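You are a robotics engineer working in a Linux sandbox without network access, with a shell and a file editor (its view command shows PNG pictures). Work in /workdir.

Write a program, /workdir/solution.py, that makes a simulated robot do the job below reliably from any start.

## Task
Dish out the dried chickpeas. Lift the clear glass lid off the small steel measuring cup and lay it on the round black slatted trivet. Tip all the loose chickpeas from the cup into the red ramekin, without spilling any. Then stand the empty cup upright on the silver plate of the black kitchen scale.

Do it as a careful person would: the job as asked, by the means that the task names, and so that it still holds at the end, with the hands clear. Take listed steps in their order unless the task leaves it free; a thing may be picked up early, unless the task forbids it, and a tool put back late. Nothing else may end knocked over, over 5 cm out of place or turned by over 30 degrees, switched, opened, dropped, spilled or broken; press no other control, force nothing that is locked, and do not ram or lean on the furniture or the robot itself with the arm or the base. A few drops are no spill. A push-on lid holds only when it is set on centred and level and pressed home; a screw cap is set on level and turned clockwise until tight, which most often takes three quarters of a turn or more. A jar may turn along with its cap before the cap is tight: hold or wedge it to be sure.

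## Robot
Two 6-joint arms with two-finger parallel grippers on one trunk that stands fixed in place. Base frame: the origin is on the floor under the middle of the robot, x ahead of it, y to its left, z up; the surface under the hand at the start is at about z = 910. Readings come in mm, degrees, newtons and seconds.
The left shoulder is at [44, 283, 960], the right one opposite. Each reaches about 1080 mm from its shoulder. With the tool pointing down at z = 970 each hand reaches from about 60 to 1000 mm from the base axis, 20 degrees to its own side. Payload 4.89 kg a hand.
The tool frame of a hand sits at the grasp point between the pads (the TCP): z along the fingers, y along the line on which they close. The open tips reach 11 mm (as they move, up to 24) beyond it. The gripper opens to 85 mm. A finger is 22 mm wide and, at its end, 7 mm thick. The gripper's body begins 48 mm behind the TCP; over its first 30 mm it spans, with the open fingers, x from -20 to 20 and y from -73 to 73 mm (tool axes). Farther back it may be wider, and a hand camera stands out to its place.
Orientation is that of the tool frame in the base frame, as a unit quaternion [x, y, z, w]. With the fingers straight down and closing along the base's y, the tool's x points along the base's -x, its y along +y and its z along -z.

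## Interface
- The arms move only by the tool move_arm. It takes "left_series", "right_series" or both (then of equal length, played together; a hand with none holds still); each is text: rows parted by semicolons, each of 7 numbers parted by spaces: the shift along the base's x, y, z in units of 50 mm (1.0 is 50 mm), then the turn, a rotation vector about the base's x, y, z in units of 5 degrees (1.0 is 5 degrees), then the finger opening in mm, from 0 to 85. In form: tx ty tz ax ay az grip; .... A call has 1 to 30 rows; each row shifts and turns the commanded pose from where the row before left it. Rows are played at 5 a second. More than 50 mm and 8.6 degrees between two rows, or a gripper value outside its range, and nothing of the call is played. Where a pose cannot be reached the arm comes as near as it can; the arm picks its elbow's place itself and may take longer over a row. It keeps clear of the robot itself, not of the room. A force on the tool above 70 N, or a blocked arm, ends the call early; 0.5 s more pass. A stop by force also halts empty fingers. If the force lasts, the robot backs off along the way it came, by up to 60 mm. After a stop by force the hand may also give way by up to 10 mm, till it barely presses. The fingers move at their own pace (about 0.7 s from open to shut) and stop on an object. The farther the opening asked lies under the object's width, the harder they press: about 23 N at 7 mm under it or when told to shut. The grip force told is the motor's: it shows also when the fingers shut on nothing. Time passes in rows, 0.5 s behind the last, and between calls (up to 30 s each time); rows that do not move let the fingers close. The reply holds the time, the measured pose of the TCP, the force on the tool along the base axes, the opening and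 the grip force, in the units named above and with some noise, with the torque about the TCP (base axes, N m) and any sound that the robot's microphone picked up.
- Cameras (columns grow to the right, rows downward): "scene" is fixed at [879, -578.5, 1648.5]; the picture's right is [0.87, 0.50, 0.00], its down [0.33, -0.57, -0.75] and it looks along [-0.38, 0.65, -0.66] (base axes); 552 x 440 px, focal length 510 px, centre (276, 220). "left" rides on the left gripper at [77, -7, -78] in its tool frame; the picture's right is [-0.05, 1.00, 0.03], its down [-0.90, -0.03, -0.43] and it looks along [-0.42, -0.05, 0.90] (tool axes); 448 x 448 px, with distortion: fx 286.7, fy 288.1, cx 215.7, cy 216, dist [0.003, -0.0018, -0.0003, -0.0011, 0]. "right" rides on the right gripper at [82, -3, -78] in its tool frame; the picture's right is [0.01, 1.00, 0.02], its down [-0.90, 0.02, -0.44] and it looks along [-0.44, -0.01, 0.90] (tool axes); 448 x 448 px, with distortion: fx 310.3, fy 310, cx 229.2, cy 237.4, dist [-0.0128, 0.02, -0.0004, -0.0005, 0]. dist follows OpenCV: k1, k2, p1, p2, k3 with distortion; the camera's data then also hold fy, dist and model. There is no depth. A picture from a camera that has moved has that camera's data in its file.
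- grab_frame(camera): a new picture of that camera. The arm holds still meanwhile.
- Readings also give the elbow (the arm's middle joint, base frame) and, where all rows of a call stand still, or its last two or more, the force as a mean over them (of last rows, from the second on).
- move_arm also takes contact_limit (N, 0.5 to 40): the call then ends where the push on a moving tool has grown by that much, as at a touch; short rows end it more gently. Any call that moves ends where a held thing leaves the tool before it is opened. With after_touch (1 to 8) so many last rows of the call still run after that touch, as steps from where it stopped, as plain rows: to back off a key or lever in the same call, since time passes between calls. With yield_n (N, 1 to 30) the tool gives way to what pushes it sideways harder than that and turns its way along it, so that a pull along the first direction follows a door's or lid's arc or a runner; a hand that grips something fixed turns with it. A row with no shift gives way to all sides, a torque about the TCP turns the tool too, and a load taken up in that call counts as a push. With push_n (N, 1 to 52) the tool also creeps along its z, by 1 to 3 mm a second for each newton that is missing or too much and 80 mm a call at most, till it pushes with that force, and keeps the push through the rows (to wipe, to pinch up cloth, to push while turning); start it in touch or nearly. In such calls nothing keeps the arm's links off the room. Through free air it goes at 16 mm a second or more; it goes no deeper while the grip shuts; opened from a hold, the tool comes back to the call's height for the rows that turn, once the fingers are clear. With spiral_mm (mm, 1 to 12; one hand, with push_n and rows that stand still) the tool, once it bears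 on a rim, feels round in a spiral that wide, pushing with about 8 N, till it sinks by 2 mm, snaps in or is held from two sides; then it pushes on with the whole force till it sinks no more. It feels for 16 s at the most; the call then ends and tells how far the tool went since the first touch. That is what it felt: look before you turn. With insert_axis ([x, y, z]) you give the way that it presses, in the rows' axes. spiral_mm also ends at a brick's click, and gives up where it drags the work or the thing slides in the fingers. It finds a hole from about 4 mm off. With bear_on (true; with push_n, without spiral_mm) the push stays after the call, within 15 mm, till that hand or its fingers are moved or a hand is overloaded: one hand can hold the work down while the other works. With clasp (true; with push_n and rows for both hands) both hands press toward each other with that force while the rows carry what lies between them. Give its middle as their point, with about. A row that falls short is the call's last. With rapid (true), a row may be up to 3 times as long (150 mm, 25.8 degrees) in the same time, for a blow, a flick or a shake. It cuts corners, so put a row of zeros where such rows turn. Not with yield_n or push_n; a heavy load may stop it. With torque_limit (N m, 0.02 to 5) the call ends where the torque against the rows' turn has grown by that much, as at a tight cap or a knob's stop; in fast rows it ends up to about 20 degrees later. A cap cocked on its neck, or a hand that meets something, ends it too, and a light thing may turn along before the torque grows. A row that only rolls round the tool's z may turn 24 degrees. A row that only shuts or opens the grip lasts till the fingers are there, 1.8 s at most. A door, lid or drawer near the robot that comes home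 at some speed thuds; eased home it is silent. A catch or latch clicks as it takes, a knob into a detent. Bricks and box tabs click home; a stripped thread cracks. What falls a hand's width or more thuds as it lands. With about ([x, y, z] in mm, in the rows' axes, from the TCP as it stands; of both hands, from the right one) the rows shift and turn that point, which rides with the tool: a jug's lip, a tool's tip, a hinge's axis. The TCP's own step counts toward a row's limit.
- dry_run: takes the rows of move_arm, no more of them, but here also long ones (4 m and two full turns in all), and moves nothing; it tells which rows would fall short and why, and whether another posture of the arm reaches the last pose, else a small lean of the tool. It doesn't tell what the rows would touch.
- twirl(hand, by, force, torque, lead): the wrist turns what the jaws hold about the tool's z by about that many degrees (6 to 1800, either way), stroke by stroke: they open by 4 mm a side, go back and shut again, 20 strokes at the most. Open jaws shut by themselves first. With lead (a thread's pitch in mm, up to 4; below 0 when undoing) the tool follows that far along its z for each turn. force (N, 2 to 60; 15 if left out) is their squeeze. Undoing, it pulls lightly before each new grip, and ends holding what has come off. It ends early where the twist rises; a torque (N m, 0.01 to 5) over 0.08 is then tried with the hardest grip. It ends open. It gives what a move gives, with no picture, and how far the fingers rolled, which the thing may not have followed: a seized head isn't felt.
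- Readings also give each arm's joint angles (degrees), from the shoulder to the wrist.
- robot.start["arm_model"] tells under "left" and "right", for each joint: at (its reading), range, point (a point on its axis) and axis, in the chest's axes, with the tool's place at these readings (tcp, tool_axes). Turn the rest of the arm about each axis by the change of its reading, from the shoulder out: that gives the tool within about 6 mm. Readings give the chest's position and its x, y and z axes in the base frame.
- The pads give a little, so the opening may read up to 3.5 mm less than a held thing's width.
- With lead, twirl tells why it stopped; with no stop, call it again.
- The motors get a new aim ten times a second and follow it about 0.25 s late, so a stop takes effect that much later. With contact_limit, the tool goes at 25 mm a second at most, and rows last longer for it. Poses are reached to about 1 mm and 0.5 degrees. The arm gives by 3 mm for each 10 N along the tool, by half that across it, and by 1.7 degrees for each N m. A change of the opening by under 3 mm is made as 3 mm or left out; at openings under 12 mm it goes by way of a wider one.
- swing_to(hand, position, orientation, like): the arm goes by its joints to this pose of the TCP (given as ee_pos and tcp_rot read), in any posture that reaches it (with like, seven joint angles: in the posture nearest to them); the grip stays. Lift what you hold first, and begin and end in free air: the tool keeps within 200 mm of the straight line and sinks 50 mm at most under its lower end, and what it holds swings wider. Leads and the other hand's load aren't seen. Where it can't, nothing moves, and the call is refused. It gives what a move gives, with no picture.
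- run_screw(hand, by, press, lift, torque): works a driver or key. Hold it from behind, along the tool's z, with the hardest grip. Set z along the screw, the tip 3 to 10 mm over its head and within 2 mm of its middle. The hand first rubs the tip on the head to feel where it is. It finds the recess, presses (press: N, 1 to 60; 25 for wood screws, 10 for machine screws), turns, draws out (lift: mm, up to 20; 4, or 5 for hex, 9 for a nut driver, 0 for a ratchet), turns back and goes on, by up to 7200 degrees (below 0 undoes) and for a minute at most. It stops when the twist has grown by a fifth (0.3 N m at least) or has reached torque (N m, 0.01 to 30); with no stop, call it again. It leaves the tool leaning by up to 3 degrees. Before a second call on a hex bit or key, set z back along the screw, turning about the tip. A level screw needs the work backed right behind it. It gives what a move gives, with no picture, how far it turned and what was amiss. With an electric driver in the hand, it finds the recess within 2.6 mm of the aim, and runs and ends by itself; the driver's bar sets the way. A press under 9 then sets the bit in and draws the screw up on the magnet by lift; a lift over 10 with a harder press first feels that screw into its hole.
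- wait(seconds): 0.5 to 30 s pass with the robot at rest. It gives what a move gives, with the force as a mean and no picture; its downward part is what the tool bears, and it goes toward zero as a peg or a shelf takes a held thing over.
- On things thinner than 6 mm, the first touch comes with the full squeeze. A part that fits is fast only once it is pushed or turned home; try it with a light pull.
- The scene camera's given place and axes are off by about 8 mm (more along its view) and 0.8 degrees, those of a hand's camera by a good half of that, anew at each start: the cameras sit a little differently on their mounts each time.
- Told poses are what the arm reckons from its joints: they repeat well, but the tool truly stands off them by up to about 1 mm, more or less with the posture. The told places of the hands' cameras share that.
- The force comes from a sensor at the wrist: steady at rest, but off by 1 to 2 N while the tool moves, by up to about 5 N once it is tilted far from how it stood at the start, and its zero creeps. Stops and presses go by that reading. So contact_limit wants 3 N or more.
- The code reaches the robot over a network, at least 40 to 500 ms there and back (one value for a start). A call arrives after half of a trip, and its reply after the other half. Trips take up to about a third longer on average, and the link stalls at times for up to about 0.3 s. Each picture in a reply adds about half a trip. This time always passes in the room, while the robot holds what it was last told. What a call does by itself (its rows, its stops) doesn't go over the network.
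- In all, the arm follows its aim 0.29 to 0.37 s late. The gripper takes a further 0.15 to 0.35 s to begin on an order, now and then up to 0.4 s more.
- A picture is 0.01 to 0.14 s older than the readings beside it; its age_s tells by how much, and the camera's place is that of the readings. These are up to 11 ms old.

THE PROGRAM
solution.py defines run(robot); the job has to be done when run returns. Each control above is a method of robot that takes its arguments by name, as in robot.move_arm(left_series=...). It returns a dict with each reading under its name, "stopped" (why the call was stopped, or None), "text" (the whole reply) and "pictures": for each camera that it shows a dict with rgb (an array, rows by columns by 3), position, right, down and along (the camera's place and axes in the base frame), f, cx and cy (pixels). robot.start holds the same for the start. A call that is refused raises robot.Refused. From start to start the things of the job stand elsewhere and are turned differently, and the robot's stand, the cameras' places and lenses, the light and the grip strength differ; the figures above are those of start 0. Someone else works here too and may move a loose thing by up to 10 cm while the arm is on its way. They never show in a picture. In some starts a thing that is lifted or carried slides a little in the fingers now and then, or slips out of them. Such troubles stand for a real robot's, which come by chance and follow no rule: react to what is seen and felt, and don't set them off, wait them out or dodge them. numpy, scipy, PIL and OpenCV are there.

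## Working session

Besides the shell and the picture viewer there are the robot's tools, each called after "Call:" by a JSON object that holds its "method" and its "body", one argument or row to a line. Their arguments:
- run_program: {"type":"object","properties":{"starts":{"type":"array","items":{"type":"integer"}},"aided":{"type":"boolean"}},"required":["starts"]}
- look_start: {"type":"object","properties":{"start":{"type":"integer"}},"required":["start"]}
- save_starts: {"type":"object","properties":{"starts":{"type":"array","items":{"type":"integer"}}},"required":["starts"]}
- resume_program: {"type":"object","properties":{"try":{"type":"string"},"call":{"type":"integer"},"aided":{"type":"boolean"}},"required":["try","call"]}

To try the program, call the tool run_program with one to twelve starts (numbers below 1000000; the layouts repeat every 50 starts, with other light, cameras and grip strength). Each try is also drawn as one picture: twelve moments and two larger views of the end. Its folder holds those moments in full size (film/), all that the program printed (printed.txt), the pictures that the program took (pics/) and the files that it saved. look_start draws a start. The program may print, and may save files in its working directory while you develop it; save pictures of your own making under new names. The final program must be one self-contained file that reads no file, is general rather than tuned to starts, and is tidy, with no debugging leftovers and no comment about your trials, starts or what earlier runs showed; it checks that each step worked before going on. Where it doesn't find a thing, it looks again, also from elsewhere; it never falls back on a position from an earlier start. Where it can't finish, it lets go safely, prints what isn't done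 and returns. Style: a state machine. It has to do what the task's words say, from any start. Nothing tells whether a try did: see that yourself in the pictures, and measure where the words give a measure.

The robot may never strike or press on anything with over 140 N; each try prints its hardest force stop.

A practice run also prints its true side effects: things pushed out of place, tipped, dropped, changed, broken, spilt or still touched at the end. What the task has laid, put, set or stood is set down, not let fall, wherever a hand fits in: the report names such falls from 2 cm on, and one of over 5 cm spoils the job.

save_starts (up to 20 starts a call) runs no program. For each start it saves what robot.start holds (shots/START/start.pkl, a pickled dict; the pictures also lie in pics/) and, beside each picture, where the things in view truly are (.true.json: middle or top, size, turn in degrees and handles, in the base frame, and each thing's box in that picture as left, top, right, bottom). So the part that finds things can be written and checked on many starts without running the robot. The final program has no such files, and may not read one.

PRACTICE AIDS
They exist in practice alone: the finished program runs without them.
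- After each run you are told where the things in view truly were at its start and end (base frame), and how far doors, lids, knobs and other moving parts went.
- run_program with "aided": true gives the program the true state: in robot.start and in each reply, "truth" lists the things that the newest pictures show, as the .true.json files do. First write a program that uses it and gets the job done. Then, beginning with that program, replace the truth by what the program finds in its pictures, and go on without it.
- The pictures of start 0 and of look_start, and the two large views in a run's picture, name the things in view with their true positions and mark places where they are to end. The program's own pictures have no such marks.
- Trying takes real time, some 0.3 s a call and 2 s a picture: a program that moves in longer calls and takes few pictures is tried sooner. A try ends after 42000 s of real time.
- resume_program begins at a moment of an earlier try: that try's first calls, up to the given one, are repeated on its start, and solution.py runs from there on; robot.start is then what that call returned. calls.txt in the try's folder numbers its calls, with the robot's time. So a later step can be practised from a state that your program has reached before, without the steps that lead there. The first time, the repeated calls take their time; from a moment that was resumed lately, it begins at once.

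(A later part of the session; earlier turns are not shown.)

```bash
cd /workdir && sed -n 1,560p solution.py
```

```text
"""Dish out the chickpeas: lid onto the trivet, chickpeas into the ramekin, cup onto the scale.

Lengths are in mm, angles in degrees; a pose is a (position, rotation matrix) pair in the base
frame. The job itself is the state machine in class Job at the end of the file.
"""
from collections import Counter
from contextlib import suppress
from copy import copy
from dataclasses import dataclass, replace
from itertools import combinations, product

import cv2
import numpy as np
from scipy import ndimage
from scipy.optimize import least_squares
from scipy.spatial.transform import Rotation

UP = np.array([0.0, 0.0, 1.0])
DOWN = np.diag([-1.0, 1.0, -1.0])       # fingers down, closing along y
OPEN = 85.0
TIGHT = -6                              # the least gap that will do, as gaps err on the small side


# ---------------------------------------------------------------------------- geometry

def turn(axis, angle):
    """Rotation matrix (or a stack of them) about the base's 'x', 'y' or 'z'."""
    angle = np.asarray(angle, float)
    vectors = np.radians(angle).reshape(-1, 1) * np.eye(3)["xyz".index(axis)]
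    return Rotation.from_rotvec(vectors).as_matrix().reshape(angle.shape + (3, 3))


def heading(angle):
    """Level unit vector(s) at that angle from the base's x."""
    return turn("z", angle)[..., 0]


def bearing(vector):
    return np.degrees(np.arctan2(vector[1], vector[0]))


def unit(vector):
    return vector / np.linalg.norm(vector, axis=-1, keepdims=True)


def dot(a, b):
    return np.sum(a * b, axis=-1)


def apart(a, b):
    """Level distance between points."""
    return np.linalg.norm(np.asarray(a)[..., :2] - np.asarray(b)[..., :2], axis=-1)


def turn_by(vector):
    return Rotation.from_rotvec(vector, degrees=True).as_matrix()


def turn_between(first, second):
    """Rotation vector, in degrees, that takes one orientation to the other."""
    return Rotation.from_matrix(second @ first.T).as_rotvec(degrees=True)


def subdivide(poses, step, swing):
    """The poses after the first, with more put in so that no step is longer than given."""
    fine = []
    for (p0, r0), (p1, r1) in zip(poses, poses[1:]):
        spin = turn_between(r0, r1)
        count = 1 + int(0.999 * max(np.linalg.norm(p1 - p0) / step, np.linalg.norm(spin) / swing))
        for part in np.arange(1, count + 1) / count:
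            fine.append((p0 + part * (p1 - p0), turn_by(part * spin) @ r0))
    return fine


def stack(poses):
    return np.array([p for p, _ in poses]), np.array([r for _, r in poses])


def choices(*ranges):
    """Every combination of the values, as one flat array for each range."""
    return np.array(list(product(*ranges)), float).T


def circles(rings):
    """Points (circle, point, xyz) on circles round the z axis, given as (radius, height)."""
    return np.array([radius * heading(np.arange(0, 360, 5)) + height * UP
                     for radius, height in rings])


BALL = circles((np.cos(angle), np.sin(angle)) for angle in np.linspace(-1.5, 1.5, 11))


# ---------------------------------------------------------------------------- the arm's body

class Body:
    """Reach and shape of one arm, in the posture (elbow up, wrist out) that it starts in."""

    # Balls that cover the gripper: x, y, z in the tool frame, and radius.
    GRIPPER = np.array([(0, side * y, z, r) for side in (-1, 1) for y, z, r in
                        [(46, 3, 11), (48, -15, 13), (54, -36, 18), (56, -56, 20), (50, -76, 22),
                         (28, -60, 20)]] +
                       [(0, 0, z, r) for z, r in
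                        [(-100, 38), (-130, 42), (-165, 42), (-200, 42), (-235, 42), (-262, 42)]],
                       float)

    def __init__(self, model, chest, camera):
        points = np.array(model["point"]) + chest
        tcp, along = np.array(model["tcp"]) + chest, np.array(model["tool_axes"][2])
        across = np.array(model["axis"][1])
        self.base = points[0]
        self.hand = (tcp - points[5]) @ along
        wrist = tcp - self.hand * along
        self.offset = (wrist - self.base) @ across
        self.link = np.linalg.norm(wrist - points[5])
        self.upper, self.fore = (np.linalg.norm(np.cross(points[i + 1] - points[i], across))
                                 for i in (2, 3))
        self.balls = np.vstack([self.GRIPPER, [*(camera + [5, 0, -11]), 29],
                                [*(camera + [-25, 0, -32]), 20]])

    def solve(self, positions, rotations):
        """For stacked poses: the reach to spare, the wrist's roll, and balls on the links.

        The reach to spare counts like a gap: it falls to TIGHT as a joint comes to its limit.
        """
        along = rotations[:, :, 2]
        wrist = positions - self.hand * along
        spoke = wrist - self.base
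        pan = (np.arctan2(spoke[:, 1], spoke[:, 0])
               - np.arcsin(np.clip(self.offset / apart(wrist, self.base), -1, 1)))
        out, across = heading(np.degrees(pan)), heading(np.degrees(pan) + 90)
        link = unit(np.cross(along, across))
        knee = wrist - self.link * link
        radial, height = dot(knee - self.base, out), knee[:, 2] - self.base[2]
        span = np.hypot(radial, height)
        bend = np.arccos(np.clip((span ** 2 - self.upper ** 2 - self.fore ** 2)
                                 / (2 * self.upper * self.fore), -1, 1))
        lean = (np.arctan2(radial, height)
                - np.arctan2(self.fore * np.sin(bend), self.upper + self.fore * np.cos(bend)))
        roll = np.degrees(np.arctan2(dot(rotations[:, :, 1], link), -dot(rotations[:, :, 0], link)))
        sideways = np.degrees(np.arcsin(dot(along, across).clip(-1, 1)))
        spare = TIGHT + np.min([3 * (self.upper + self.fore - 6 - span), 3 * (span - 180),
                                10 * (170 - abs(roll)), 10 * (sideways + 50.4),
                                10 * (82 - sideways)], axis=0)
        elbow = self.base + self.upper * (np.sin(lean)[:, None] * out + np.cos(lean)[:, None] * UP)
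        end = knee - self.offset * across
        centres = ([end + part * (elbow - end) for part in np.linspace(0.1, 0.9, 9)]
                   + [end + length * across for length in (-15, 20, 55, 90, 125)]
                   + [knee + length * link for length in (-20, 20, 60)])
        return spare, roll, np.stack(centres, axis=1)

    def clearance(self, positions, rotations, room, load=None):
        """For stacked poses: the gap between the arm, with its load, and the room; and the roll."""
        spare, roll, links = self.solve(positions, rotations)
        balls = self.balls if load is None else np.vstack([self.balls, load])
        centres = positions[:, None] + np.einsum("nij,kj->nki", rotations, balls[:, :3])
        gap = np.minimum((room.distance(centres) - balls[:, 3]).min(axis=1),
                         room.distance(links).min(axis=1) - 46)
        return np.minimum(gap, spare), roll


# ---------------------------------------------------------------------------- cameras

def edge_field(light):
    """For each pixel the way across its edge (a unit vector at twice that angle) and its slope."""
    gx, gy = (cv2.Sobel(light, cv2.CV_32F, *order, scale=1 / 8) for order in ((1, 0), (0, 1)))
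    xx, yy, xy = ((a * b).mean(axis=2) for a, b in ((gx, gx), (gy, gy), (gx, gy)))
    return np.dstack([xx - yy, 2 * xy]) / (xx + yy + 1e-9)[..., None], np.sqrt(xx + yy)


class Mount:
    """How far a hand camera truly sits off its told place: turn and shift in its own axes."""

    def __init__(self):
        self.error = np.zeros(6)


class Shot:
    """A hand camera's picture, with what is needed to look up points of the room in it."""

    def __init__(self, picture, mount, tool):
        self.mount = mount
        self.told_place = np.array(picture["position"], float)
        self.told_axes = np.array([picture[key] for key in ("right", "down", "along")], float).T
        self.focal = np.array([picture["f"], picture.get("fy", picture["f"])], float)
        self.middle = np.array([picture["cx"], picture["cy"]], float)
        self.dist = np.array(picture.get("dist", np.zeros(5)), float)
        self.light = np.log(cv2.GaussianBlur(picture["rgb"].astype(np.float32), (0, 0), 0.7) + 12)
        self.grey = self.light.mean(axis=2)
        across, slope = edge_field(self.light)
        self.edges = across * (slope / (slope + 0.06))[..., None]
        self.free = np.ones(self.grey.shape, np.float32)
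        for *centre, radius in Body.GRIPPER:
            self.hide(tool[0] + tool[1] @ centre + (radius + 4) * BALL)

    def frame(self, error=None):
        error = self.mount.error if error is None else error
        return self.told_place + self.told_axes @ error[3:], self.told_axes @ turn_by(error[:3])

    @property
    def place(self):
        return self.frame()[0]

    def project(self, points):
        place, axes = self.frame()
        local = (points - place) @ axes
        x, y = (np.clip(local[..., i] / np.maximum(local[..., 2], 1), -1.5, 1.5) for i in (0, 1))
        k1, k2, p1, p2, k3 = self.dist
        square = np.minimum(x * x + y * y, 2)
        gain = 1 + square * (k1 + square * (k2 + square * k3))
        bent = np.stack([x * gain + 2 * p1 * x * y + p2 * (square + 2 * x * x),
                         y * gain + 2 * p2 * x * y + p1 * (square + 2 * y * y)], axis=-1)
        return bent * self.focal + self.middle

    def hide(self, points):
        """Mark the pixels behind a body with these corners as showing nothing of the room."""
        points = points[(points - self.place) @ self.told_axes[:, 2] > 10]
        if len(points):
            corners = self.project(points).round().astype(np.int32)
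            cv2.fillConvexPoly(self.free, cv2.convexHull(corners), 0)

    def sample(self, points, *layers):
        """The values of each layer (an array as large as the picture) at a grid of points."""
        pixels = self.project(points).astype(np.float32)
        return [cv2.remap(layer, pixels, None, cv2.INTER_LINEAR) for layer in layers]


class Chart:
    """A level grid: its rows run along the base's x, its columns along y."""

    def __init__(self, cell, low=(240, -520), high=(1120, 560)):
        self.cell, self.low = cell, np.array(low, float)
        self.xy = np.stack(np.meshgrid(*(np.arange(a, b, cell, dtype=float)
                                         for a, b in zip(low, high)), indexing="ij"), axis=-1)

    def points(self, z):
        return np.dstack([self.xy, np.full(self.xy.shape[:2], z)])

    def draw(self, shot, z, layer):
        """The shot as seen from straight above if all it shows lay at that height; and its mask."""
        values, free = shot.sample(self.points(z), layer, shot.free)
        return values, cv2.erode((free > 0.99).astype(np.uint8), np.ones((5, 5), np.uint8)) > 0

    def pattern(self, shot, z):
        """The fine pattern of the drawn shot, without its lighting; and its mask."""
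        grey, seen = self.draw(shot, z, shot.grey)
        weight = seen.astype(np.float32)
        fine, coarse = (cv2.GaussianBlur(grey * weight, (0, 0), width / self.cell)
                        / (cv2.GaussianBlur(weight, (0, 0), width / self.cell) + 1e-6)
                        for width in (1.3, 5.0))
        return (fine - coarse) * weight, seen


def match_counter(shots, level, cell, search):
    """Spots of the counter's pattern seen twice: (shot, shot, ray, ray), rays in camera axes."""
    chart = Chart(cell)
    half, slack = int(22 / cell), int(np.ceil(search / cell))
    box = np.ones((2 * half + 1,) * 2, np.uint8)
    patterns, usable = [], []
    for shot in shots:
        pattern, seen = chart.pattern(shot, level)
        plain = seen & (np.abs(pattern) < 0.15) & (apart(chart.xy, shot.place) < 450)
        patterns.append(np.clip(pattern, -0.06, 0.06))
        usable.append(cv2.erode(plain.astype(np.uint8), box) > 0)
    lattice = np.zeros_like(usable[0])
    edge = half + slack
    lattice[edge:-edge - 1:half, edge:-edge - 1:half] = True
    matches = []
    for a, b in combinations(range(len(shots)), 2):
        frames = shots[a].frame(), shots[b].frame()
        for i, j in np.argwhere(lattice & usable[a] & usable[b]):
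            fit = cv2.matchTemplate(patterns[b][i - edge:i + edge + 1, j - edge:j + edge + 1],
                                    patterns[a][i - half:i + half + 1, j - half:j + half + 1],
                                    cv2.TM_CCOEFF_NORMED)
            k, m = np.unravel_index(fit.argmax(), fit.shape)
            if fit[k, m] < 0.55 or min(k, m) == 0 or max(k, m) == 2 * slack:
                continue
            shift = cell * (np.array([k + summit(*fit[k - 1:k + 2, m]),
                                      m + summit(*fit[k, m - 1:m + 2])]) - slack)
            spots = np.append(chart.xy[i, j], level), np.append(chart.xy[i, j] + shift, level)
            matches.append((a, b, *((spot - place) @ axes
                                    for spot, (place, axes) in zip(spots, frames))))
    return matches


def summit(before, at, after):
    """Where a parabola through three evenly spaced values peaks, from the middle one."""
    return 0.5 * (after - before) / max(2 * at - before - after, 1e-9)


def calibrate(shots, level):
    """Set the mounts' errors so that all shots agree on the counter; return its height, or None."""
    mounts = list(dict.fromkeys(shot.mount for shot in shots))
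    owner = [mounts.index(shot.mount) for shot in shots]
    spread = np.concatenate([np.tile([0.5, 0.5, 0.5, 4.0, 4.0, 7.0], len(mounts)),
                             np.tile([0.04] * 3 + [0.35] * 3, len(shots))])

    def misfit(values):
        errors = values[1:].reshape(-1, 6)
        places, axes = stack([shot.frame(errors[owner[k]] + errors[len(mounts) + k])
                              for k, shot in enumerate(shots)])
        spots = []
        for index, rays in ((first, first_rays), (second, second_rays)):
            ways = np.einsum("nij,nj->ni", axes[index], rays)
            lengths = (values[0] - places[index, 2]) / ways[:, 2]
            spots.append(places[index] + ways * lengths[:, None])
        return (spots[0] - spots[1])[:, :2]

    values = np.append(level, np.zeros(len(spread)))
    for cell, search, tolerances in ((2.0, 32, (16, 8, 4, 2)), (1.25, 5, (2, 1, 0.6))):
        matches = match_counter(shots, values[0], cell, search)
        if len(matches) < 80:
            return None
        first, second, first_rays, second_rays = (np.array(column) for column in zip(*matches))
        for tolerance in tolerances:
            weight = 1 / tolerance / (1 + dot(misfit(values), misfit(values)) / tolerance ** 2)
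            values = least_squares(
                lambda v: np.append(misfit(v) * weight[:, None], v[1:] / spread), values,
                x_scale=np.append(5.0, spread), method="lm", max_nfev=3 * (len(values) + 1)).x
        for mount, error in zip(mounts, values[1:].reshape(-1, 6)):
            mount.error = error
    agreed = np.linalg.norm(misfit(values), axis=1) < 1.0
    counts = np.bincount(np.append(first[agreed], second[agreed]), minlength=len(shots))
    tied = np.bincount(owner, counts >= 10)
    return values[0] if agreed.mean() > 0.5 and tied.min() >= 3 else None


# ---------------------------------------------------------------------------- round things

@dataclass(frozen=True)
class Kind:
    """A sort of round thing: its usual size, the circles (radius, height) that its edges draw,
    and a test of its colours that gives 1 or more where they are right."""
    name: str
    radius: float
    height: float
    circles: tuple
    looks: object = None
    least: float = 0.3          # the least share of its circles that has to show
    skirt: float = 0.0          # how far the rest of it reaches beyond the radius
    floors: tuple = (0,)        # the heights over the counter at which it may stand


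@dataclass(frozen=True, eq=False)
class Thing:
    """A round thing as it was seen; foot is the middle of its underside."""
    kind: Kind
    foot: np.ndarray
    axes: np.ndarray
    size: float = 1.0
    score: float = 0.0

    def at(self, local):
        return self.foot + self.size * np.asarray(local) @ self.axes.T

    @property
    def top(self):
        return self.at(self.kind.height * UP)

    @property
    def radius(self):
        return self.size * self.kind.radius

    @property
    def lean(self):
        return np.degrees(np.arccos(np.clip(self.axes[2, 2], -1, 1)))

    def into(self, pose):
        """The thing as seen from that pose's frame."""
        return replace(self, foot=(self.foot - pose[0]) @ pose[1], axes=pose[1].T @ self.axes)

    def out_of(self, pose):
        return replace(self, foot=pose[0] + pose[1] @ self.foot, axes=pose[1] @ self.axes)


def tones(shots, thing, *rings):
    """Colours along these circles of a thing, at the places where all of them are in view."""
    samples = [shot.sample(thing.at(circles(rings)), shot.light, shot.free) for shot in shots]
    return np.concatenate([light[:, free.min(axis=0) > 0.99] for light, free in samples], axis=1)


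def tint(colours, channel):
    return 1.5 * (colours[..., channel] - colours.mean(axis=-1))


def share(flags):
    return flags.sum() / (flags.size + 4)


def has_gasket(shots, lid):
    blue = tint(tones(shots, lid, (43, 6), (43, 7.5), (42, 8), (48, 4), (35, 17)), 2)
    return share(blue[:3].max(axis=0) - blue[3:].max(axis=0) > 0.08) / 0.15


def has_red_rim(shots, ramekin):
    red = tint(tones(shots, ramekin, (34, 44), *((radius, 44) for radius in range(40, 48))), 0)
    return share(red[1:].max(axis=0) - red[0] > 0.12) / 0.35


def is_steel(shots, cup):
    rim = tones(shots, cup, (39, 52), (40.5, 52), (42, 52), (44, 52))
    coloured = np.maximum(tint(rim, 0) - 0.4, tint(rim, 2) - 0.3).max(axis=0) > 0
    return share(~coloured) / 0.8


def has_slats(shots, trivet):
    points = trivet.at(circles([(radius, 17) for radius in range(20, 80, 7)]))
    samples = [shot.sample(points, shot.edges, shot.free) for shot in shots]
    aligned = sum(np.linalg.norm(edges[free > 0.99].sum(axis=0)) for edges, free in samples)
    return aligned / (sum(free.sum() for _, free in samples) + 30) / 0.115


def is_bright_on_dark(shots, plate):
    inside, outside = tones(shots, plate, (46, 19), (57, 19)).mean(axis=-1)
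    return share(inside - outside > 0.2) / 0.7


RAMEKIN = Kind("ramekin", 44.5, 46, ((42.5, 44), (44.5, 43), (41, 45.5)), has_red_rim)
TRIVET = Kind("trivet", 90, 18, ((90.5, 13.5), (82.5, 15.5)), has_slats)
PLATE = Kind("scale", 51.5, 19.5, ((51.5, 19),), is_bright_on_dark, least=0.45, skirt=62)
CUP = Kind("cup", 39, 52, ((39, 52),), is_steel, least=0.4, floors=(0, PLATE.height))
LID = Kind("lid", 50.5, 17, ((50.5, 4.7), (43, 8), (42, 12), (39.5, 16.5)), has_gasket,
           least=0.18, floors=(0, TRIVET.height, CUP.height))
BYSTANDERS = (Kind("large bowl", 74, 92, ((73.5, 87), (71.5, 91.5), (69, 89.5))),
              Kind("small bowl", 65, 70, ((58, 67), (63.5, 68))),
              Kind("pan", 100, 130, ((98, 127.5),), least=0.35))


def outline(shots, lines):
    """How well sets of lines (set, line, point, xyz) run along edges in the shots: 0 to 1."""
    total, seen = 0.0, 0.15 * lines[0, ..., 0].size
    for shot in shots:
        pixels = shot.project(lines).astype(np.float32)
        tangents = unit(np.gradient(pixels, axis=2) + 1e-6)
        u, v = tangents.reshape(len(lines), -1, 2).transpose(2, 0, 1)
        edges, free = (cv2.remap(layer, pixels.reshape(len(lines), -1, 2), None, cv2.INTER_LINEAR)
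                       for layer in (shot.edges, shot.free))
        total += dot(edges[..., 0] * (v * v - u * u) - edges[..., 1] * 2 * u * v, free)
        seen += free.sum(axis=1)
    return total / seen


def showing(shots, thing):
    """The shots that show a good part of the thing."""
    rim = thing.at(circles(thing.kind.circles[:1]))
    return [shot for shot in shots if shot.sample(rim, shot.free)[0].mean() > 0.3]


def refine(shots, thing, shift=2.0, rise=0.0, size=0.015, lean=0.0, tries=120):
    """Fit the thing's circles to the edges; the figures say how far each value may be off."""
    spread = np.array([shift, shift, rise, size, lean, lean])
    local = circles(thing.kind.circles)
    chance = np.random.default_rng(0)
    best = np.zeros(6)
    for reach in (1.0, 0.6, 0.35, 0.2, 0.1):
        values = best + reach * spread * np.vstack([np.zeros(6), chance.normal(size=(tries, 6))])
        axes = thing.axes @ turn("x", values[:, 4]) @ turn("y", values[:, 5])
        feet = (thing.foot + values[:, :3] @ thing.axes.T
                + thing.kind.height * (thing.axes[:, 2] - axes[:, :, 2]))
        sizes = thing.size + values[:, 3]
        scores = outline(shots, feet[:, None, None]
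                         + local @ (axes * sizes[:, None, None]).transpose(0, 2, 1)[:, None])
        k = np.argmax(scores)
        best = values[k]
    return Thing(thing.kind, feet[k], axes[k], sizes[k], scores[k])


def circle_map(shots, chart, radius, z):
    """For each cell of the chart: how well a level circle round it runs along edges."""
    half = int(1.06 * radius / chart.cell) + 3
    rows, columns = np.mgrid[-half:half + 1, -half:half + 1] * chart.cell
    band = np.exp(-0.5 * ((np.hypot(rows, columns) - radius) / (0.5 + 0.015 * radius)) ** 2)
    band /= band.sum()
    twice = 2 * np.arctan2(rows, columns)
    field = np.zeros(chart.xy.shape[:2] + (3,), np.float32)
    for shot in shots:
        light, seen = chart.draw(shot, z, shot.light)
        across, slope = edge_field(light)
        field += np.dstack([across * (seen * slope / (slope + 0.06))[..., None], seen])
    first, second, seen = (
        cv2.filter2D(field[..., i], -1, band * wave, borderType=cv2.BORDER_CONSTANT)
        for i, wave in enumerate((np.cos(twice), np.sin(twice), 1.0)))
    return (first + second) / (seen + 0.2 * np.sqrt(len(shots)))


def find_all(shots, kind, floor, near=None, within=130):
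    """Things of that kind standing at height floor, the clearest first."""
    reach = within + 1.1 * kind.radius
    chart = Chart(2.0) if near is None else Chart(1.0, near[:2] - reach, near[:2] + reach)
    fit = np.mean([circle_map(shots, chart, radius, floor + height)
                   for radius, height in kind.circles[:2]], axis=0)
    if near is not None:
        fit[apart(chart.xy, near) > within] = 0
    peaks = (fit == ndimage.maximum_filter(fit, int(40 / chart.cell))) & (fit > 0.4 * kind.least)
    found = []
    for spot in chart.xy[peaks][np.argsort(-fit[peaks])[:8]]:
        thing = Thing(kind, np.append(spot, floor), np.eye(3))
        views = showing(shots, thing)
        if views and (kind.looks is None or kind.looks(views, thing) > 0.5):
            thing = refine(views, thing)
            if thing.score > kind.least and (kind.looks is None or kind.looks(views, thing) >= 1):
                found.append(thing)
    return sorted(found, key=lambda thing: -thing.score)


def fit_lid(shots, lid, trivet):
    """The lid measured closely: it lies level, or else it leans on the trivet's edge."""
    fits = [refine(shots, lid, shift=0.7, rise=1, size=0.005)]
    if -10 < apart(lid.foot, trivet.foot) - trivet.radius < lid.radius:
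        leaning = Thing(LID, np.append(lid.foot[:2], trivet.foot[2] + 10),
                        turn_by(12 * heading(bearing(lid.foot - trivet.foot) + 90)))
        fits.append(refine(shots, leaning, shift=1.5, rise=1.5, size=0.01, lean=3, tries=400))
    return max(fits, key=lambda fit: fit.score)


def with_handle(shots, cup):
    """The cup with its x axis along its handle, or None where no handle shows."""
    sides = np.array([[(x, side * 7.4, 50.5) for x in range(50, 104, 2)]
                      for side in (-1, 1)])
    ways = turn("z", np.arange(0, 360, 0.5))
    scores = outline(shots, cup.foot + cup.size * sides @ ways.transpose(0, 2, 1)[:, None])
    return replace(cup, axes=ways[scores.argmax()]) if scores.max() > 0.2 else None


def fit_held_cup(shot, cup):
    """Where the cup sits now, from its rim and the edge of its bottom."""
    rim = replace(CUP, circles=((39.2, 52), (38.2, 52), (36.5, 52)))
    bottom = replace(CUP, circles=((34, 1), (35.5, 1)))
    cup = refine([shot], replace(cup, kind=rim), shift=3, rise=1.5, size=0, tries=500)
    around = cup.at(circles([(55, 1)])[0])
    shot.hide(around[around[:, 2] < cup.foot[2] - 15])      # the low side, where chickpeas heap up
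    cup = refine([shot], replace(cup, kind=bottom), shift=0, size=0, lean=6, tries=300)
    return replace(cup, kind=CUP)


def grainy_area(shot, vessel):
    """How much of the smooth vessel's inside shows round grains, in mm^2."""
    opening = shot.project(vessel.at(circles([(0.85 * vessel.kind.radius, vessel.kind.height)])[0]))
    inside = cv2.fillConvexPoly(np.zeros(shot.grey.shape), opening.round().astype(np.int32), 1)
    scale = shot.focal[0] / np.linalg.norm(vessel.foot - shot.place)
    down, right = (slope * inside * scale
                   for slope in np.gradient(cv2.GaussianBlur(shot.grey, (0, 0), 1.3 * scale)))
    xx, yy, xy = (cv2.GaussianBlur(a * b, (0, 0), 3.5 * scale)
                  for a, b in ((right, right), (down, down), (right, down)))
    all_ways = np.sqrt(np.maximum(xx + yy - np.hypot(xx - yy, 2 * xy), 0))
    return (all_ways > 0.03).sum() / scale ** 2


# ---------------------------------------------------------------------------- the room

class Room:
    """What stands on the counter: the job's things, other round things, and unknown clutter."""

    CLUTTER = 80        # height taken for whatever hides the counter and is no known thing

    def __init__(self, shots, level, things):
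        self.level, self.things, self.others = level, things, []
        seen = [thing for kind in BYSTANDERS for thing in find_all(shots, kind, level)]
        for thing in sorted(seen, key=lambda thing: -thing.score):
            if all(apart(thing.foot, other.foot) > 0.75 * (thing.radius + other.radius)
                   for other in [*things.values(), *self.others]):
```

```bash
cd /workdir && sed -n 560,870p solution.py
```

```text
                   for other in [*things.values(), *self.others]):
                self.others.append(thing)
        self.chart = Chart(2.0)
        unknown = ~bare_counter(shots, self.chart, level)
        for thing in things.values():
            unknown &= apart(self.chart.xy, thing.foot) > thing.radius + thing.kind.skirt + 20
        unknown = cv2.morphologyEx(unknown.astype(np.uint8), cv2.MORPH_OPEN,
                                   cv2.getStructuringElement(cv2.MORPH_ELLIPSE, (23, 23)))
        self.to_clutter = ndimage.distance_transform_edt(unknown == 0) * self.chart.cell - 10

    def distance(self, points):
        """From each point to the nearest surface."""
        cells = np.moveaxis((points[..., :2] - self.chart.low) / self.chart.cell, -1, 0)
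        blocks = [(ndimage.map_coordinates(self.to_clutter, cells, order=0, mode="nearest"),
                   self.level + self.CLUTTER)]
        blocks += [(apart(points, thing.foot) - thing.radius - thing.kind.skirt, thing.top[2])
                   for thing in [*self.things.values(), *self.others]]
        nearest = points[..., 2] - self.level
        for beside, top in blocks:
            nearest = np.minimum(nearest, np.hypot(beside.clip(0), (points[..., 2] - top).clip(0)))
        return nearest

    def without(self, kind):
        room = copy(self)
        room.things = {other: thing for other, thing in self.things.items() if other is not kind}
        return room

    def unsure_of(self, kind):
        """The room in which that thing may stand anywhere within 100 mm of its noted place."""
        room = self.without(kind)
        room.things[kind] = replace(self.things[kind], kind=replace(kind, skirt=kind.skirt + 100))
        return room


def bare_counter(shots, chart, level):
    """The cells of the chart where several shots show the same pattern at the counter's height."""
    def around(values):
        return cv2.GaussianBlur(values, (0, 0), 7 / chart.cell)

    patterns, seen = zip(*(chart.pattern(shot, level) for shot in shots))
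    patterns = [np.clip(pattern, -0.05, 0.05) for pattern in patterns]
    strength = [np.sqrt(around(pattern ** 2) + 1e-6) for pattern in patterns]
    return sum((around(patterns[a] * patterns[b]) > 0.65 * strength[a] * strength[b])
               & seen[a] & seen[b] for a, b in combinations(range(len(shots)), 2)) >= 2


# ---------------------------------------------------------------------------- moving an arm

class Trouble(Exception):
    """Something did not go as it should."""


class Arm:
    """One arm with its gripper and camera. load is the held thing, in the tool frame."""

    def __init__(self, robot, name):
        self.robot, self.name, self.side = robot, name, 1 if name == "left" else -1
        self.grip, self.load, self.mount = OPEN, None, Mount()
        self.read(robot.start)
        picture = robot.start["pictures"][name]
        self.camera = (picture["position"] - self.pose[0]) @ self.pose[1]
        self.sight, self.picture_down = (picture[key] @ self.pose[1] for key in ("along", "down"))
        self.body = Body(robot.start["arm_model"][name], np.array(robot.start["chest position"]),
                         self.camera)

    def read(self, reply):
        self.pose = (np.array(reply[self.name + "_ee_pos"], float),
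                     Rotation.from_quat(reply[self.name + "_tcp_rot"]).as_matrix())
        self.gap = reply[self.name + "_finger_gap"]

    @property
    def held(self):
        """The load in the base frame."""
        return self.load.out_of(self.pose)

    @property
    def lost_load(self):
        return self.load is not None and self.gap < self.grip + 8

    def play(self, poses, **limits):
        """One call of move_arm through these poses; returns why it was stopped, or None."""
        rows = [[*((p1 - p0) / 50), *(turn_between(r0, r1) / 5), self.grip]
                for (p0, r0), (p1, r1) in zip([self.pose] + poses, poses)]
        series = ";".join(" ".join(f"{value:.5f}" for value in row) for row in rows)
        try:
            reply = self.robot.move_arm(**{self.name + "_series": series}, **limits)
        except self.robot.Refused as refusal:
            raise Trouble(f"a move was refused: {refusal}") from refusal
        self.read(reply)
        if self.lost_load:
            raise Trouble(f"the {self.load.kind.name} slipped out of the fingers")
        return reply["stopped"]

    def follow(self, poses, step=40, swing=7):
        """Go through the poses, by at most step mm and swing degrees a row."""
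        while poses:
            fine = subdivide([self.pose] + poses, step, swing)
            part, poses = fine[:29], fine[29:]
            stopped = self.play(part + part[-1:])
            if (np.linalg.norm(part[-1][0] - self.pose[0]) > 6
                    or np.linalg.norm(turn_between(self.pose[1], part[-1][1])) > 3):
                raise Trouble(stopped or f"the {self.name} arm fell short")

    def shift(self, by, step=15):
        self.follow([(self.pose[0] + by, self.pose[1])], step)

    def feel(self, pose, step=2.5, force=4):
        """Go slowly to the pose; returns whether a touch ended the move."""
        fine = subdivide([self.pose, pose], step, 2) + [pose]
        return any(self.play(fine[k:k + 30], contact_limit=force) for k in range(0, len(fine), 30))

    def close_on(self, thing, width):
        """Shut the fingers; returns whether they hold something of that width."""
        self.grip = width - 22
        self.play([self.pose] * 2)
        if abs(self.gap - width) < 6:
            self.load = thing.into(self.pose)
        return self.load is not None

    def let_go(self):
        self.grip, self.load = OPEN, None
        self.play([self.pose] * 2)

    def back_off(self):
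        self.shift(30 * (UP - self.pose[1][:, 2]), 10)

    def look(self):
        """Take a shot. A held cup is measured anew in it, as it may have slid."""
        shot = Shot(self.robot.grab_frame(camera=self.name)["pictures"][self.name],
                    self.mount, self.pose)
        if self.load:
            kind = self.load.kind
            if kind is CUP:
                self.load = fit_held_cup(shot, self.held).into(self.pose)
            shot.hide(self.held.at(circles([(kind.radius + 3, kind.circles[0][1])])))
        return shot

    def viewing(self, target, rotation, distance):
        """The pose from which the camera sees the target that far off, past any load."""
        ray = unit(self.sight - (0.27 if self.load else 0.05) * self.picture_down)
        return target - rotation @ self.camera - distance * (rotation @ ray), rotation

    def holding(self, foot, axes):
        """The pose (or stacked poses) that give the load this foot and these axes."""
        rotation = axes @ self.load.axes.T
        return foot - rotation @ self.load.foot, rotation

    def clearance(self, poses, room, bulk=None):
        """Gap to the room for stacked poses; bulk is the balls of the load that count."""
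        positions, rotations = poses
        if self.load:
            bulk = BULK[self.load.kind] if bulk is None else bulk
            bulk = np.column_stack([self.load.at(bulk[:, :3]), bulk[:, 3]])
        gap, roll = self.body.clearance(positions.reshape(-1, 3), rotations.reshape(-1, 3, 3),
                                        room, bulk)
        gap, roll = gap.reshape(positions.shape[:-1]), roll.reshape(positions.shape[:-1])
        if gap.ndim == 2:       # each row is a path, which can't roll through the wrist's stop
            gap[:, 1:][np.abs(np.diff(roll)) > 180] = -np.inf
        return gap

    def rolling(self, poses, start=None):
        """How far the wrist rolls to each of the stacked poses, from where it is or from start."""
        return abs(self.body.solve(*poses)[1] - self.body.solve(*stack([start or self.pose]))[1])

    def ways_to(self, goal, level):
        """Ways to the pose, the lowest first: a load goes round things rather than over them.

        Where the wrist can't follow those, the hand is drawn in and held more upright, and at
        last it is turned the long way round.
        """
        (start, rotation), end = self.pose, goal[0]
        spin = turn_between(rotation, goal[1])
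        aside = heading(bearing(end - start) + 90)
        inward = heading(bearing(self.body.base - (start + end) / 2))

        def way(height, bow, upright=0, round_by=0):
            first, last = (np.append(p[:2], max(p[2], level + height)) for p in (start, end))
            bends = np.linalg.norm(spin) / 120 + np.linalg.norm(bow) / 20 + upright / 2
            poses = [(first, rotation)]
            for part in np.linspace(0, 1, 2 + int(bends))[1:-1]:
                turned = turn("z", part * round_by) @ turn_by(part * spin) @ rotation
                poses.append((first + part * (last - first) + 2 * np.sqrt(part - part ** 2) * bow,
                              turn_by(upright * np.cross(UP, turned[:, 2])) @ turned))
            return poses + [(last, goal[1])]

        heights = (0, 110, 125, 140, 160, 180, 210, 250)
        bows = (0, 50, -50, 100, -100, 150, -150) if self.load else (0,)
        for height, bow in product(heights, bows):
            yield way(height, bow * aside)
        for round_by in (0, -360 * np.sign(spin[2])):
            for height, arch, bow in product(heights, (0, 70), range(0, 361, 60)):
                yield way(height, arch * UP + bow * inward, 20, round_by)

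    def travel(self, goal, room):
        """Go to the pose by the first way that is well clear of everything, else the clearest."""
        here, there = self.clearance(stack([self.pose, goal]), room)
        needed = min(0, here - 3, max(there, TIGHT) - 3)
        best, least = None, np.inf
        for way in self.ways_to(goal, room.level):
            gaps = self.clearance(stack(way[:1] + subdivide(way, 12, 5)), room)
            squeeze = np.sum((15 - gaps).clip(0) ** 2)
            if gaps.min() > needed and squeeze < least:
                best, least = way, squeeze
            if least < 10:
                break
        if best is None:
            raise Trouble(f"the {self.name} arm finds no free way")
        self.follow(best + [goal], *((20, 5) if self.load else (40, 7)))

    def look_at(self, target, rotation, distance, room):
        """Take a shot of the target, turning and drawing back as far as the room demands."""
        turns, extras = choices(range(0, 360, 5), range(0, 170, 10))
        views = self.viewing(target, turn("z", turns) @ rotation, distance + extras[:, None])
        cost = 0.05 * self.rolling(views, self.viewing(target, rotation, distance)) + 0.025 * extras
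        best = roomiest(np.minimum(self.clearance(views, room), 15), cost, "look")
        self.travel((views[0][best], views[1][best]), room)
        return self.look()


def roomiest(gaps, cost, what):
    """Index of the choice with most room for its cost."""
    if gaps.max() < TIGHT:
        raise Trouble(f"there is no room to {what}")
    return np.argmax(np.where(gaps < TIGHT, -np.inf, np.minimum(gaps, 25) - cost))


def ball_ring(radius, height, size):
    return [(*point, size) for point in circles([(radius, height)])[0, ::6]]


HANDLE = np.array([(x, 0, 50, 11) for x in range(50, 120, 17)], float)
BULK = {LID: np.array(ball_ring(44, 7, 9) + ball_ring(20, 8, 8)),
        CUP: np.vstack([ball_ring(29, 11, 12) + ball_ring(28, 40, 13), HANDLE])}


# ---------------------------------------------------------------------------- the job

COUNTER = 910.0         # about; the survey measures it
# Views of the survey for the left arm (the right one's are mirrored): x, y, yaw, slant.
SURVEY = ((760, 80, 0, 30), (780, 300, 0, 30), (560, 250, 0, 10), (520, 200, 90, 0),
          (700, 240, 90, 0), (700, -40, 125, -20), (480, 0, 125, -5))
CHICKPEA = 300          # the grainy area that one makes, in mm^2
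CUP_HOLD = 46 * UP      # where the fingers hold the cup
POURING_GRIP = 53       # their slant for pouring, which swings it to about as much the other way
STEEP_GRIP = 15         # their slant where the cup is hemmed in
TIPPING = (*range(84, 92, 2), *range(92, 116))      # the cup's tilt, row by row
SHAKING = (115, 119) * 6

LAY = "laying the lid on the trivet"
POUR = "tipping the chickpeas into the ramekin"
STAND = "standing the cup on the scale"


def facing(yaw, slant):
    """The tool's orientation in which its camera looks that far off the vertical, toward yaw."""
    return turn("z", yaw) @ turn("y", 26 - slant) @ DOWN


def cup_grip(side, slant):
    """The tool's orientation in the cup's frame, with the hand that many degrees off the handle."""
    return turn("z", side) @ turn("y", slant) @ DOWN


def pouring(arm, ramekin, tilt, way, first, last, rise):
    """The poses that tilt the cup toward way, with its lip low over the ramekin.

    On the way down the cup rolls about its own axis, from first to last degrees off that way.
    Over the last degrees it goes up by rise, which makes room for the hand.
    """
    cup = arm.load
    roll = last + (first - last) * np.clip(1 - tilt / 80, 0, 1)
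    tipped = turn("z", way) @ turn("y", tilt)
    angle = np.radians(np.maximum(tilt, 1))
    over = (7 + np.minimum(62 * np.cos(angle), 32 / np.tan(angle)).clip(0)
            + rise * np.interp(tilt, (106, 119), (0, 1)))
    lip = ramekin.top + over[..., None] * UP - 15 * heading(way)
    return arm.holding(lip - tipped @ (cup.size * np.array([CUP.radius, 0, CUP.height])),
                       tipped @ turn("z", -roll - bearing(cup.axes[2])))


def plan_pouring(arm, ramekin, room, ways=range(0, 360, 10), firsts=range(-120, 121, 30),
                 lasts=range(-30, 31, 15), rises=(0, 30), end=max(SHAKING), swing=14):
    """The best way, first, last and rise, out of these, for pouring up to the tilt end.

    As it is tipped, the cup may swing back in the fingers, so that the hand has to go farther:
    a plan that leaves room for so many degrees of that is better.
    """
    _, first, last, rise = plans = choices(ways, firsts, lasts, rises)
    tilts = np.array([0, 15, 30, 45, 60, 70, 80, 90, 98, 106, 111, end])
    positions, rotations = pouring(arm, ramekin, tilts, *plans[..., None])
    gaps = arm.clearance((positions, rotations), room, HANDLE).min(axis=1)
    cost = (0.1 * abs(last) + 0.03 * abs(first - last) + 0.12 * rise
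            + 0.05 * arm.rolling((positions[:, 0], rotations[:, 0])))
    swung = copy(arm)
    for angle in (swing / 2, swing):
        swung.load = arm.load.out_of((0, turn("y", angle)))
        ends = pouring(swung, ramekin, tilts[-3:], *plans[..., None])
        cost += (5 - swung.clearance(ends, room, HANDLE).min(axis=1)).clip(0, 15)
    return plans[:, roomiest(np.minimum(gaps, 15), cost, "pour")]


def carrying(arm, way):
    """The tool's orientation that holds the cup level, with the fingers pointing toward way."""
    return turn("z", way - bearing(arm.load.axes[2])) @ arm.load.axes.T


def plan_standing(arm, plate, room):
    """The best way for the fingers to point as they stand the cup on the plate."""
    ways = np.arange(0, 360, 5)
    positions, rotations = arm.holding(plate.top, carrying(arm, ways) @ arm.load.axes)
    gaps = np.min([arm.clearance((positions + back * (UP - heading(ways)), rotations), room, HANDLE)
```

```bash
cd /workdir && sed -n 870,1200p solution.py
```

```text
    gaps = np.min([arm.clearance((positions + back * (UP - heading(ways)), rotations), room, HANDLE)
                   for back in (0, 40, 80)], axis=0)
    gaps = ndimage.minimum_filter(gaps, 5, mode="wrap")
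    return ways[roomiest(gaps, 0.08 * arm.rolling((positions, rotations)), "stand the cup")]


class Job:
    """The state machine: each state is a method that returns the next state, or None to end."""

    TRIES = 7

    def __init__(self, robot):
        self.robot = robot
        self.left, self.right = Arm(robot, "left"), Arm(robot, "right")
        self.room = None
        self.to_do = {LAY, POUR, STAND}
        self.tries = Counter()

    def run(self):
        state = self.decide
        while state:
            try:
                state = state()
            except Trouble as trouble:
                print(f"{state.__name__}: {trouble}")
                state = self.recover

    def next_step(self):
        """The state that serves the first step not done, given what the hands hold."""
        if self.room is None:
            return self.survey
        if LAY in self.to_do:
            return self.lay_lid if self.left.load else self.take_lid
        if not self.to_do:
            return self.check_lid
        if not self.right.load:
            return self.take_cup
        to_handle, _, upward = self.right.load.axes[2]      # the way that the fingers point
        slanted = upward > -0.73
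        if POUR in self.to_do:
            fresh_grip = self.tries[self.pour] < 2 * self.tries[self.take_cup]
            return self.pour if slanted and to_handle < -0.45 and fresh_grip else self.move_cup
        return self.move_cup if slanted and self.scale_is_hemmed_in else self.stand_cup

    @property
    def scale_is_hemmed_in(self):
        return self.tries[self.stand_cup] >= 3

    # ---- states

    def decide(self):
        """Go on with the job, unless the step at hand has been tried too often."""
        state = self.next_step()
        self.tries[state] += 1
        return state if self.tries[state] <= self.TRIES else self.give_up

    def survey(self):
        """Look over the counter with both hands, set the cameras right and find everything."""
        again, shots = self.tries[self.survey] - 1, []
        for arm in (self.right, self.left):
            self.make_way(arm)
            for x, y, yaw, slant in SURVEY:
                target = np.array([x - 15 * again, arm.side * y, COUNTER])
                arm.follow([arm.viewing(target, facing(arm.side * (yaw - 12 * again), slant), 440)])
                shots.append(arm.look())
        level = calibrate(shots, COUNTER)
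        if level is None:
            raise Trouble("the pictures don't agree on the counter")
        things = {}
        for kind, floor in ((PLATE, 0), (TRIVET, 0), (RAMEKIN, 0), (LID, CUP.height)):
            found = [thing for thing in find_all(shots, kind, level + floor)
                     if all(apart(thing.foot, other.foot) > 70 for other in things.values())]
            if not found:
                raise Trouble(f"the {kind.name} is not found")
            things[kind] = found[0]
        things[CUP] = Thing(CUP, things[LID].foot - CUP.height * UP, np.eye(3))
        self.room = Room(shots, level, things)
        return self.decide

    def take_lid(self):
        """The lid lies plug up: the fingers go down beside the plug till they touch its flange."""
        arm = self.left
        self.make_way(arm)
        lid, shots = self.locate(arm, LID, [facing(80, 26), facing(-90, 26)], 175)
        lid = fit_lid(shots, lid, self.room.things[TRIVET])
        normal = lid.axes[:, 2]
        yaws = np.arange(-60, 121, 10)
        rotations = lid.axes @ turn("z", yaws) @ DOWN
        gaps = arm.clearance((np.tile(lid.top + 6 * UP, (len(yaws), 1)), rotations),
                             self.room.without(LID))
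        rotation = rotations[roomiest(gaps, 0.02 * abs(yaws), "take the lid")]
        above = lid.top + 32 * normal, rotation
        arm.travel(above, self.room)
        self.confirm(arm, lid, 2.5)
        touched = arm.feel((lid.top - 7 * normal, rotation))
        if not touched or arm.pose[0][2] > lid.top[2] + 6:
            arm.follow([above], 10)
            raise Trouble("the fingers didn't come down on the lid's flange")
        arm.shift(3 * normal)
        self.pick_up(arm, lid, 79.5, above)
        arm.shift(25 * UP, 8)
        return self.decide

    def lay_lid(self):
        arm = self.left
        hand = turn("z", -bearing(-arm.load.axes[0])) @ arm.load.axes.T
        trivet, _ = self.locate(arm, TRIVET, [hand], 180)
        rest = trivet.top - hand @ arm.load.foot, hand
        arm.travel((rest[0] + 45 * UP, hand), self.room)
        self.confirm(arm, trivet, 8)
        arm.shift(-27 * UP)
        self.set_down(arm, rest)
        return self.check_lid

    def check_lid(self):
        """The lid has to lie flat and wholly on the trivet."""
        self.make_way(self.left)
        self.locate(self.left, TRIVET, [facing(0, 26)], 230)
        lid, _ = self.locate(self.left, LID, [facing(0, 26), facing(90, 26)], 190)
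        if not self.rests_on(lid, TRIVET, 35):
            self.to_do.add(LAY)
            raise Trouble("the lid doesn't lie on the trivet")
        self.to_do.discard(LAY)
        return self.decide if self.to_do else self.finish

    def take_cup(self):
        """Take the cup under its rim: from the handle's side for pouring, else as there is room."""
        arm = self.right
        self.make_way(arm)
        cup, shots = self.locate(arm, CUP, [facing(-70, 10), facing(-120, -15)], 220)
        cup = with_handle(shots, cup)
        if cup is None:
            raise Trouble("the cup's handle is not found")
        middle = cup.at(CUP_HOLD)
        sides, slants = choices(np.r_[-40:41:4, 140:221:4], (POURING_GRIP, STEEP_GRIP))
        rotations = cup.axes @ cup_grip(sides, slants)
        gaps = np.min([arm.clearance((middle - back * rotations[:, :, 2], rotations),
                                     self.room.without(CUP)) for back in (0, 25, 50)], axis=0)
        pours = (slants == POURING_GRIP) & (sides <= 40)
        caution = 2 * self.tries[self.take_cup] * pours
        cost = np.where(pours, 0.15 * abs(sides + 32), 50) + 3 * slants * self.scale_is_hemmed_in
        rotation = rotations[roomiest(gaps - caution, cost, "take the cup")]
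        before = middle - 45 * rotation[:, 2], rotation
        arm.travel(before, self.room)
        self.confirm(arm, cup, 3)
        touched = arm.feel((middle, rotation), step=5, force=5)
        if touched and np.linalg.norm(arm.pose[0] - middle) > 4:
            arm.follow([before], 10)
            raise Trouble("the fingers met something on their way round the cup")
        self.pick_up(arm, cup, 78, before)
        arm.shift(64 * UP, 10)
        return self.decide

    def move_cup(self):
        """A cup that isn't held right for the next step is put down, to be taken anew."""
        self.put_aside(self.right)
        return self.decide

    def pour(self):
        """Tilt the cup over the ramekin till it is empty."""
        arm = self.right
        way, first, _, _ = plan_pouring(arm, self.room.things[RAMEKIN], self.room)
        ramekin, _ = self.locate(arm, RAMEKIN, [carrying(arm, way - first)], 205)
        plan = plan_pouring(arm, ramekin, self.room)

        def tilting(*tilts):
            return list(zip(*pouring(arm, ramekin, np.array(tilts), *plan)))

        arm.travel(tilting(0)[0], self.room)
        try:
            arm.follow(tilting(*range(5, 61, 5)), 15, 6)
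            ramekin = self.confirm(arm, ramekin, 6)
            arm.follow(tilting(*range(60, 85, 2)), 5, 3)
            arm.look()
            for tilts in (TIPPING, SHAKING, SHAKING):
                way, first, last, _ = plan
                plan = plan_pouring(arm, ramekin, self.room, way + np.arange(-15, 16, 5), [first],
                                    [last], range(0, 51, 5), max(tilts), swing=0)
                arm.follow(tilting(*tilts), 5, 5)
                self.robot.wait(seconds=1)
                left_over = grainy_area(arm.look(), arm.held)
                if left_over < 0.5 * CHICKPEA and arm.held.lean > 111:
                    break
            arm.follow(tilting(*range(115, 44, -5)), 15, 6)
            arrived = grainy_area(arm.look(), ramekin)
            if left_over > 4 * CHICKPEA or arrived < 7 * CHICKPEA:
                raise Trouble("the chickpeas are not all in the ramekin")
            self.to_do.discard(POUR)
        finally:
            if not arm.lost_load:
                arm.follow(tilting(*range(round(arm.held.lean), 0, -5), 0), 15, 6)
        return self.decide

    def stand_cup(self):
        arm = self.right
        way = plan_standing(arm, self.room.things[PLATE], self.room)
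        for distance in (245, 205):
            plate, _ = self.locate(arm, PLATE, [carrying(arm, way)], distance)
            way = plan_standing(arm, plate, self.room)
        rest = arm.holding(plate.top, carrying(arm, way) @ arm.load.axes)
        arm.travel((rest[0] + 18 * UP, rest[1]), self.room)
        self.set_down(arm, rest)
        return self.check_cup

    def check_cup(self):
        """The cup has to stand wholly on the plate."""
        cup, _ = self.locate(self.right, CUP, [self.right.pose[1]], 190)
        if not self.rests_on(cup, PLATE, 15):
            raise Trouble("the cup doesn't stand on the scale's plate")
        self.to_do.discard(STAND)
        return self.decide

    def recover(self):
        """After trouble: a hand that has lost its load opens and rises."""
        for arm in (self.left, self.right):
            if arm.lost_load:
                self.robot.wait(seconds=1)
                below = np.append(arm.held.foot[:2], self.room.level + max(arm.load.kind.floors))
                self.room.things[arm.load.kind] = replace(arm.load, foot=below, axes=np.eye(3))
                arm.let_go()
                arm.shift(40 * UP)
        return self.decide

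    def give_up(self):
        """Set down whatever is held: on a free part of the counter, or else right below."""
        for arm in (self.left, self.right):
            if arm.load:
                with suppress(Trouble):
                    self.put_aside(arm)
            if arm.load:
                with suppress(Trouble):
                    arm.feel((np.append(arm.pose[0][:2], self.room.level), arm.pose[1]))
                with suppress(Trouble):
                    arm.let_go()
                    arm.back_off()
        return self.finish

    def finish(self):
        for arm in (self.left, self.right):
            with suppress(Trouble):
                self.make_way(arm)
        undone = [step for step in (LAY, POUR, STAND) if step in self.to_do]
        print("Not done: " + "; ".join(undone) + "." if undone else "The job is done.")

    # ---- what the states share

    def make_way(self, arm):
        """Park the other arm, high up at its own side."""
        other = self.left if arm is self.right else self.right
        park = np.array([340, other.side * 520, COUNTER + 380])
        if np.linalg.norm(other.pose[0] - park) < 20:
            return
        if self.room:
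            other.travel((park, DOWN), self.room)
        else:
            other.follow([(park, DOWN)])

    def spot(self, shots, kind, within):
        """Find a thing near where it was last seen and note its place; None if it isn't there."""
        last = self.room.things[kind]
        found = [thing for floor in kind.floors
                 for thing in find_all(shots, kind, self.room.level + floor, last.foot, within)]
        if not found:
            return None
        best = max(found, key=lambda thing: thing.score - 2 * abs(thing.size - last.size))
        self.room.things[kind] = best
        return best

    def locate(self, arm, kind, rotations, distance):
        """Measure a thing from close by; where it is missed, look from farther off and aside."""
        misses = 0
        for attempt in range(7):
            expected = self.room.things[kind]
            shots = [arm.look_at(expected.top, turn("z", 15 * (attempt % 3)) @ rotation,
                                 distance + 50 * min(misses, 3), self.room.unsure_of(kind))
                     for rotation in rotations]
            thing = self.spot(shots, kind, 130 + 30 * misses)
            if thing and apart(thing.foot, expected.foot) < 25:
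                return thing, shots
            misses = 0 if thing else misses + 1
        raise Trouble(f"the {kind.name} is not found")

    def confirm(self, arm, thing, tolerance):
        """A last look from where the hand is: the thing must not have been moved."""
        now = refine([arm.look()], thing, shift=2.5, size=0.005)
        if now.score < 0.62 * thing.score or apart(now.foot, thing.foot) > tolerance:
            raise Trouble(f"the {thing.kind.name} is no longer where it was")
        return now

    def rests_on(self, thing, kind, tolerance):
        support = self.room.things[kind].top
        return apart(thing.foot, support) < tolerance and abs(thing.foot[2] - support[2]) < 5

    def pick_up(self, arm, thing, width, retreat):
        if not arm.close_on(thing, thing.size * width):
            arm.let_go()
            arm.follow([retreat], 10)
            raise Trouble(f"the fingers didn't get hold of the {thing.kind.name}")
        del self.room.things[thing.kind]

    def set_down(self, arm, rest):
        """Lower the load till it touches, which it has to do near that pose, and let go."""
        start = arm.pose
        touched = arm.feel((rest[0] - 9 * UP, rest[1]), step=2)
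        if not touched or arm.pose[0][2] > rest[0][2] + 15:
            arm.follow([start], 10)
            raise Trouble(f"the {arm.load.kind.name} didn't touch down where it should")
        self.room.things[arm.load.kind] = arm.held
        arm.let_go()
        arm.back_off()

    def put_aside(self, arm):
        """Set the load down on the counter nearby, where a slanted hand has room to take it."""
        held = arm.held
        distances, ways, turns = choices(range(0, 300, 25), range(0, 360, 15), range(-180, 180, 20))
        feet = np.append(held.foot[:2], self.room.level) + distances[:, None] * heading(ways)
        axes = turn("z", bearing(held.axes[:, 0]) + turns)
        positions, rotations = arm.holding(feet, axes)
        gaps = np.minimum(
            arm.clearance((positions + 25 * UP, rotations), self.room),
            arm.body.clearance(feet + CUP_HOLD, axes @ cup_grip(-32, POURING_GRIP), self.room)[0])
        best = roomiest(gaps, 0.02 * (distances + abs(turns)), f"set the {held.kind.name} down")
        arm.travel((positions[best] + 25 * UP, rotations[best]), self.room)
        arm.look()
        self.set_down(arm, arm.holding(feet[best], axes[best]))


def run(robot):
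    Job(robot).run()
```

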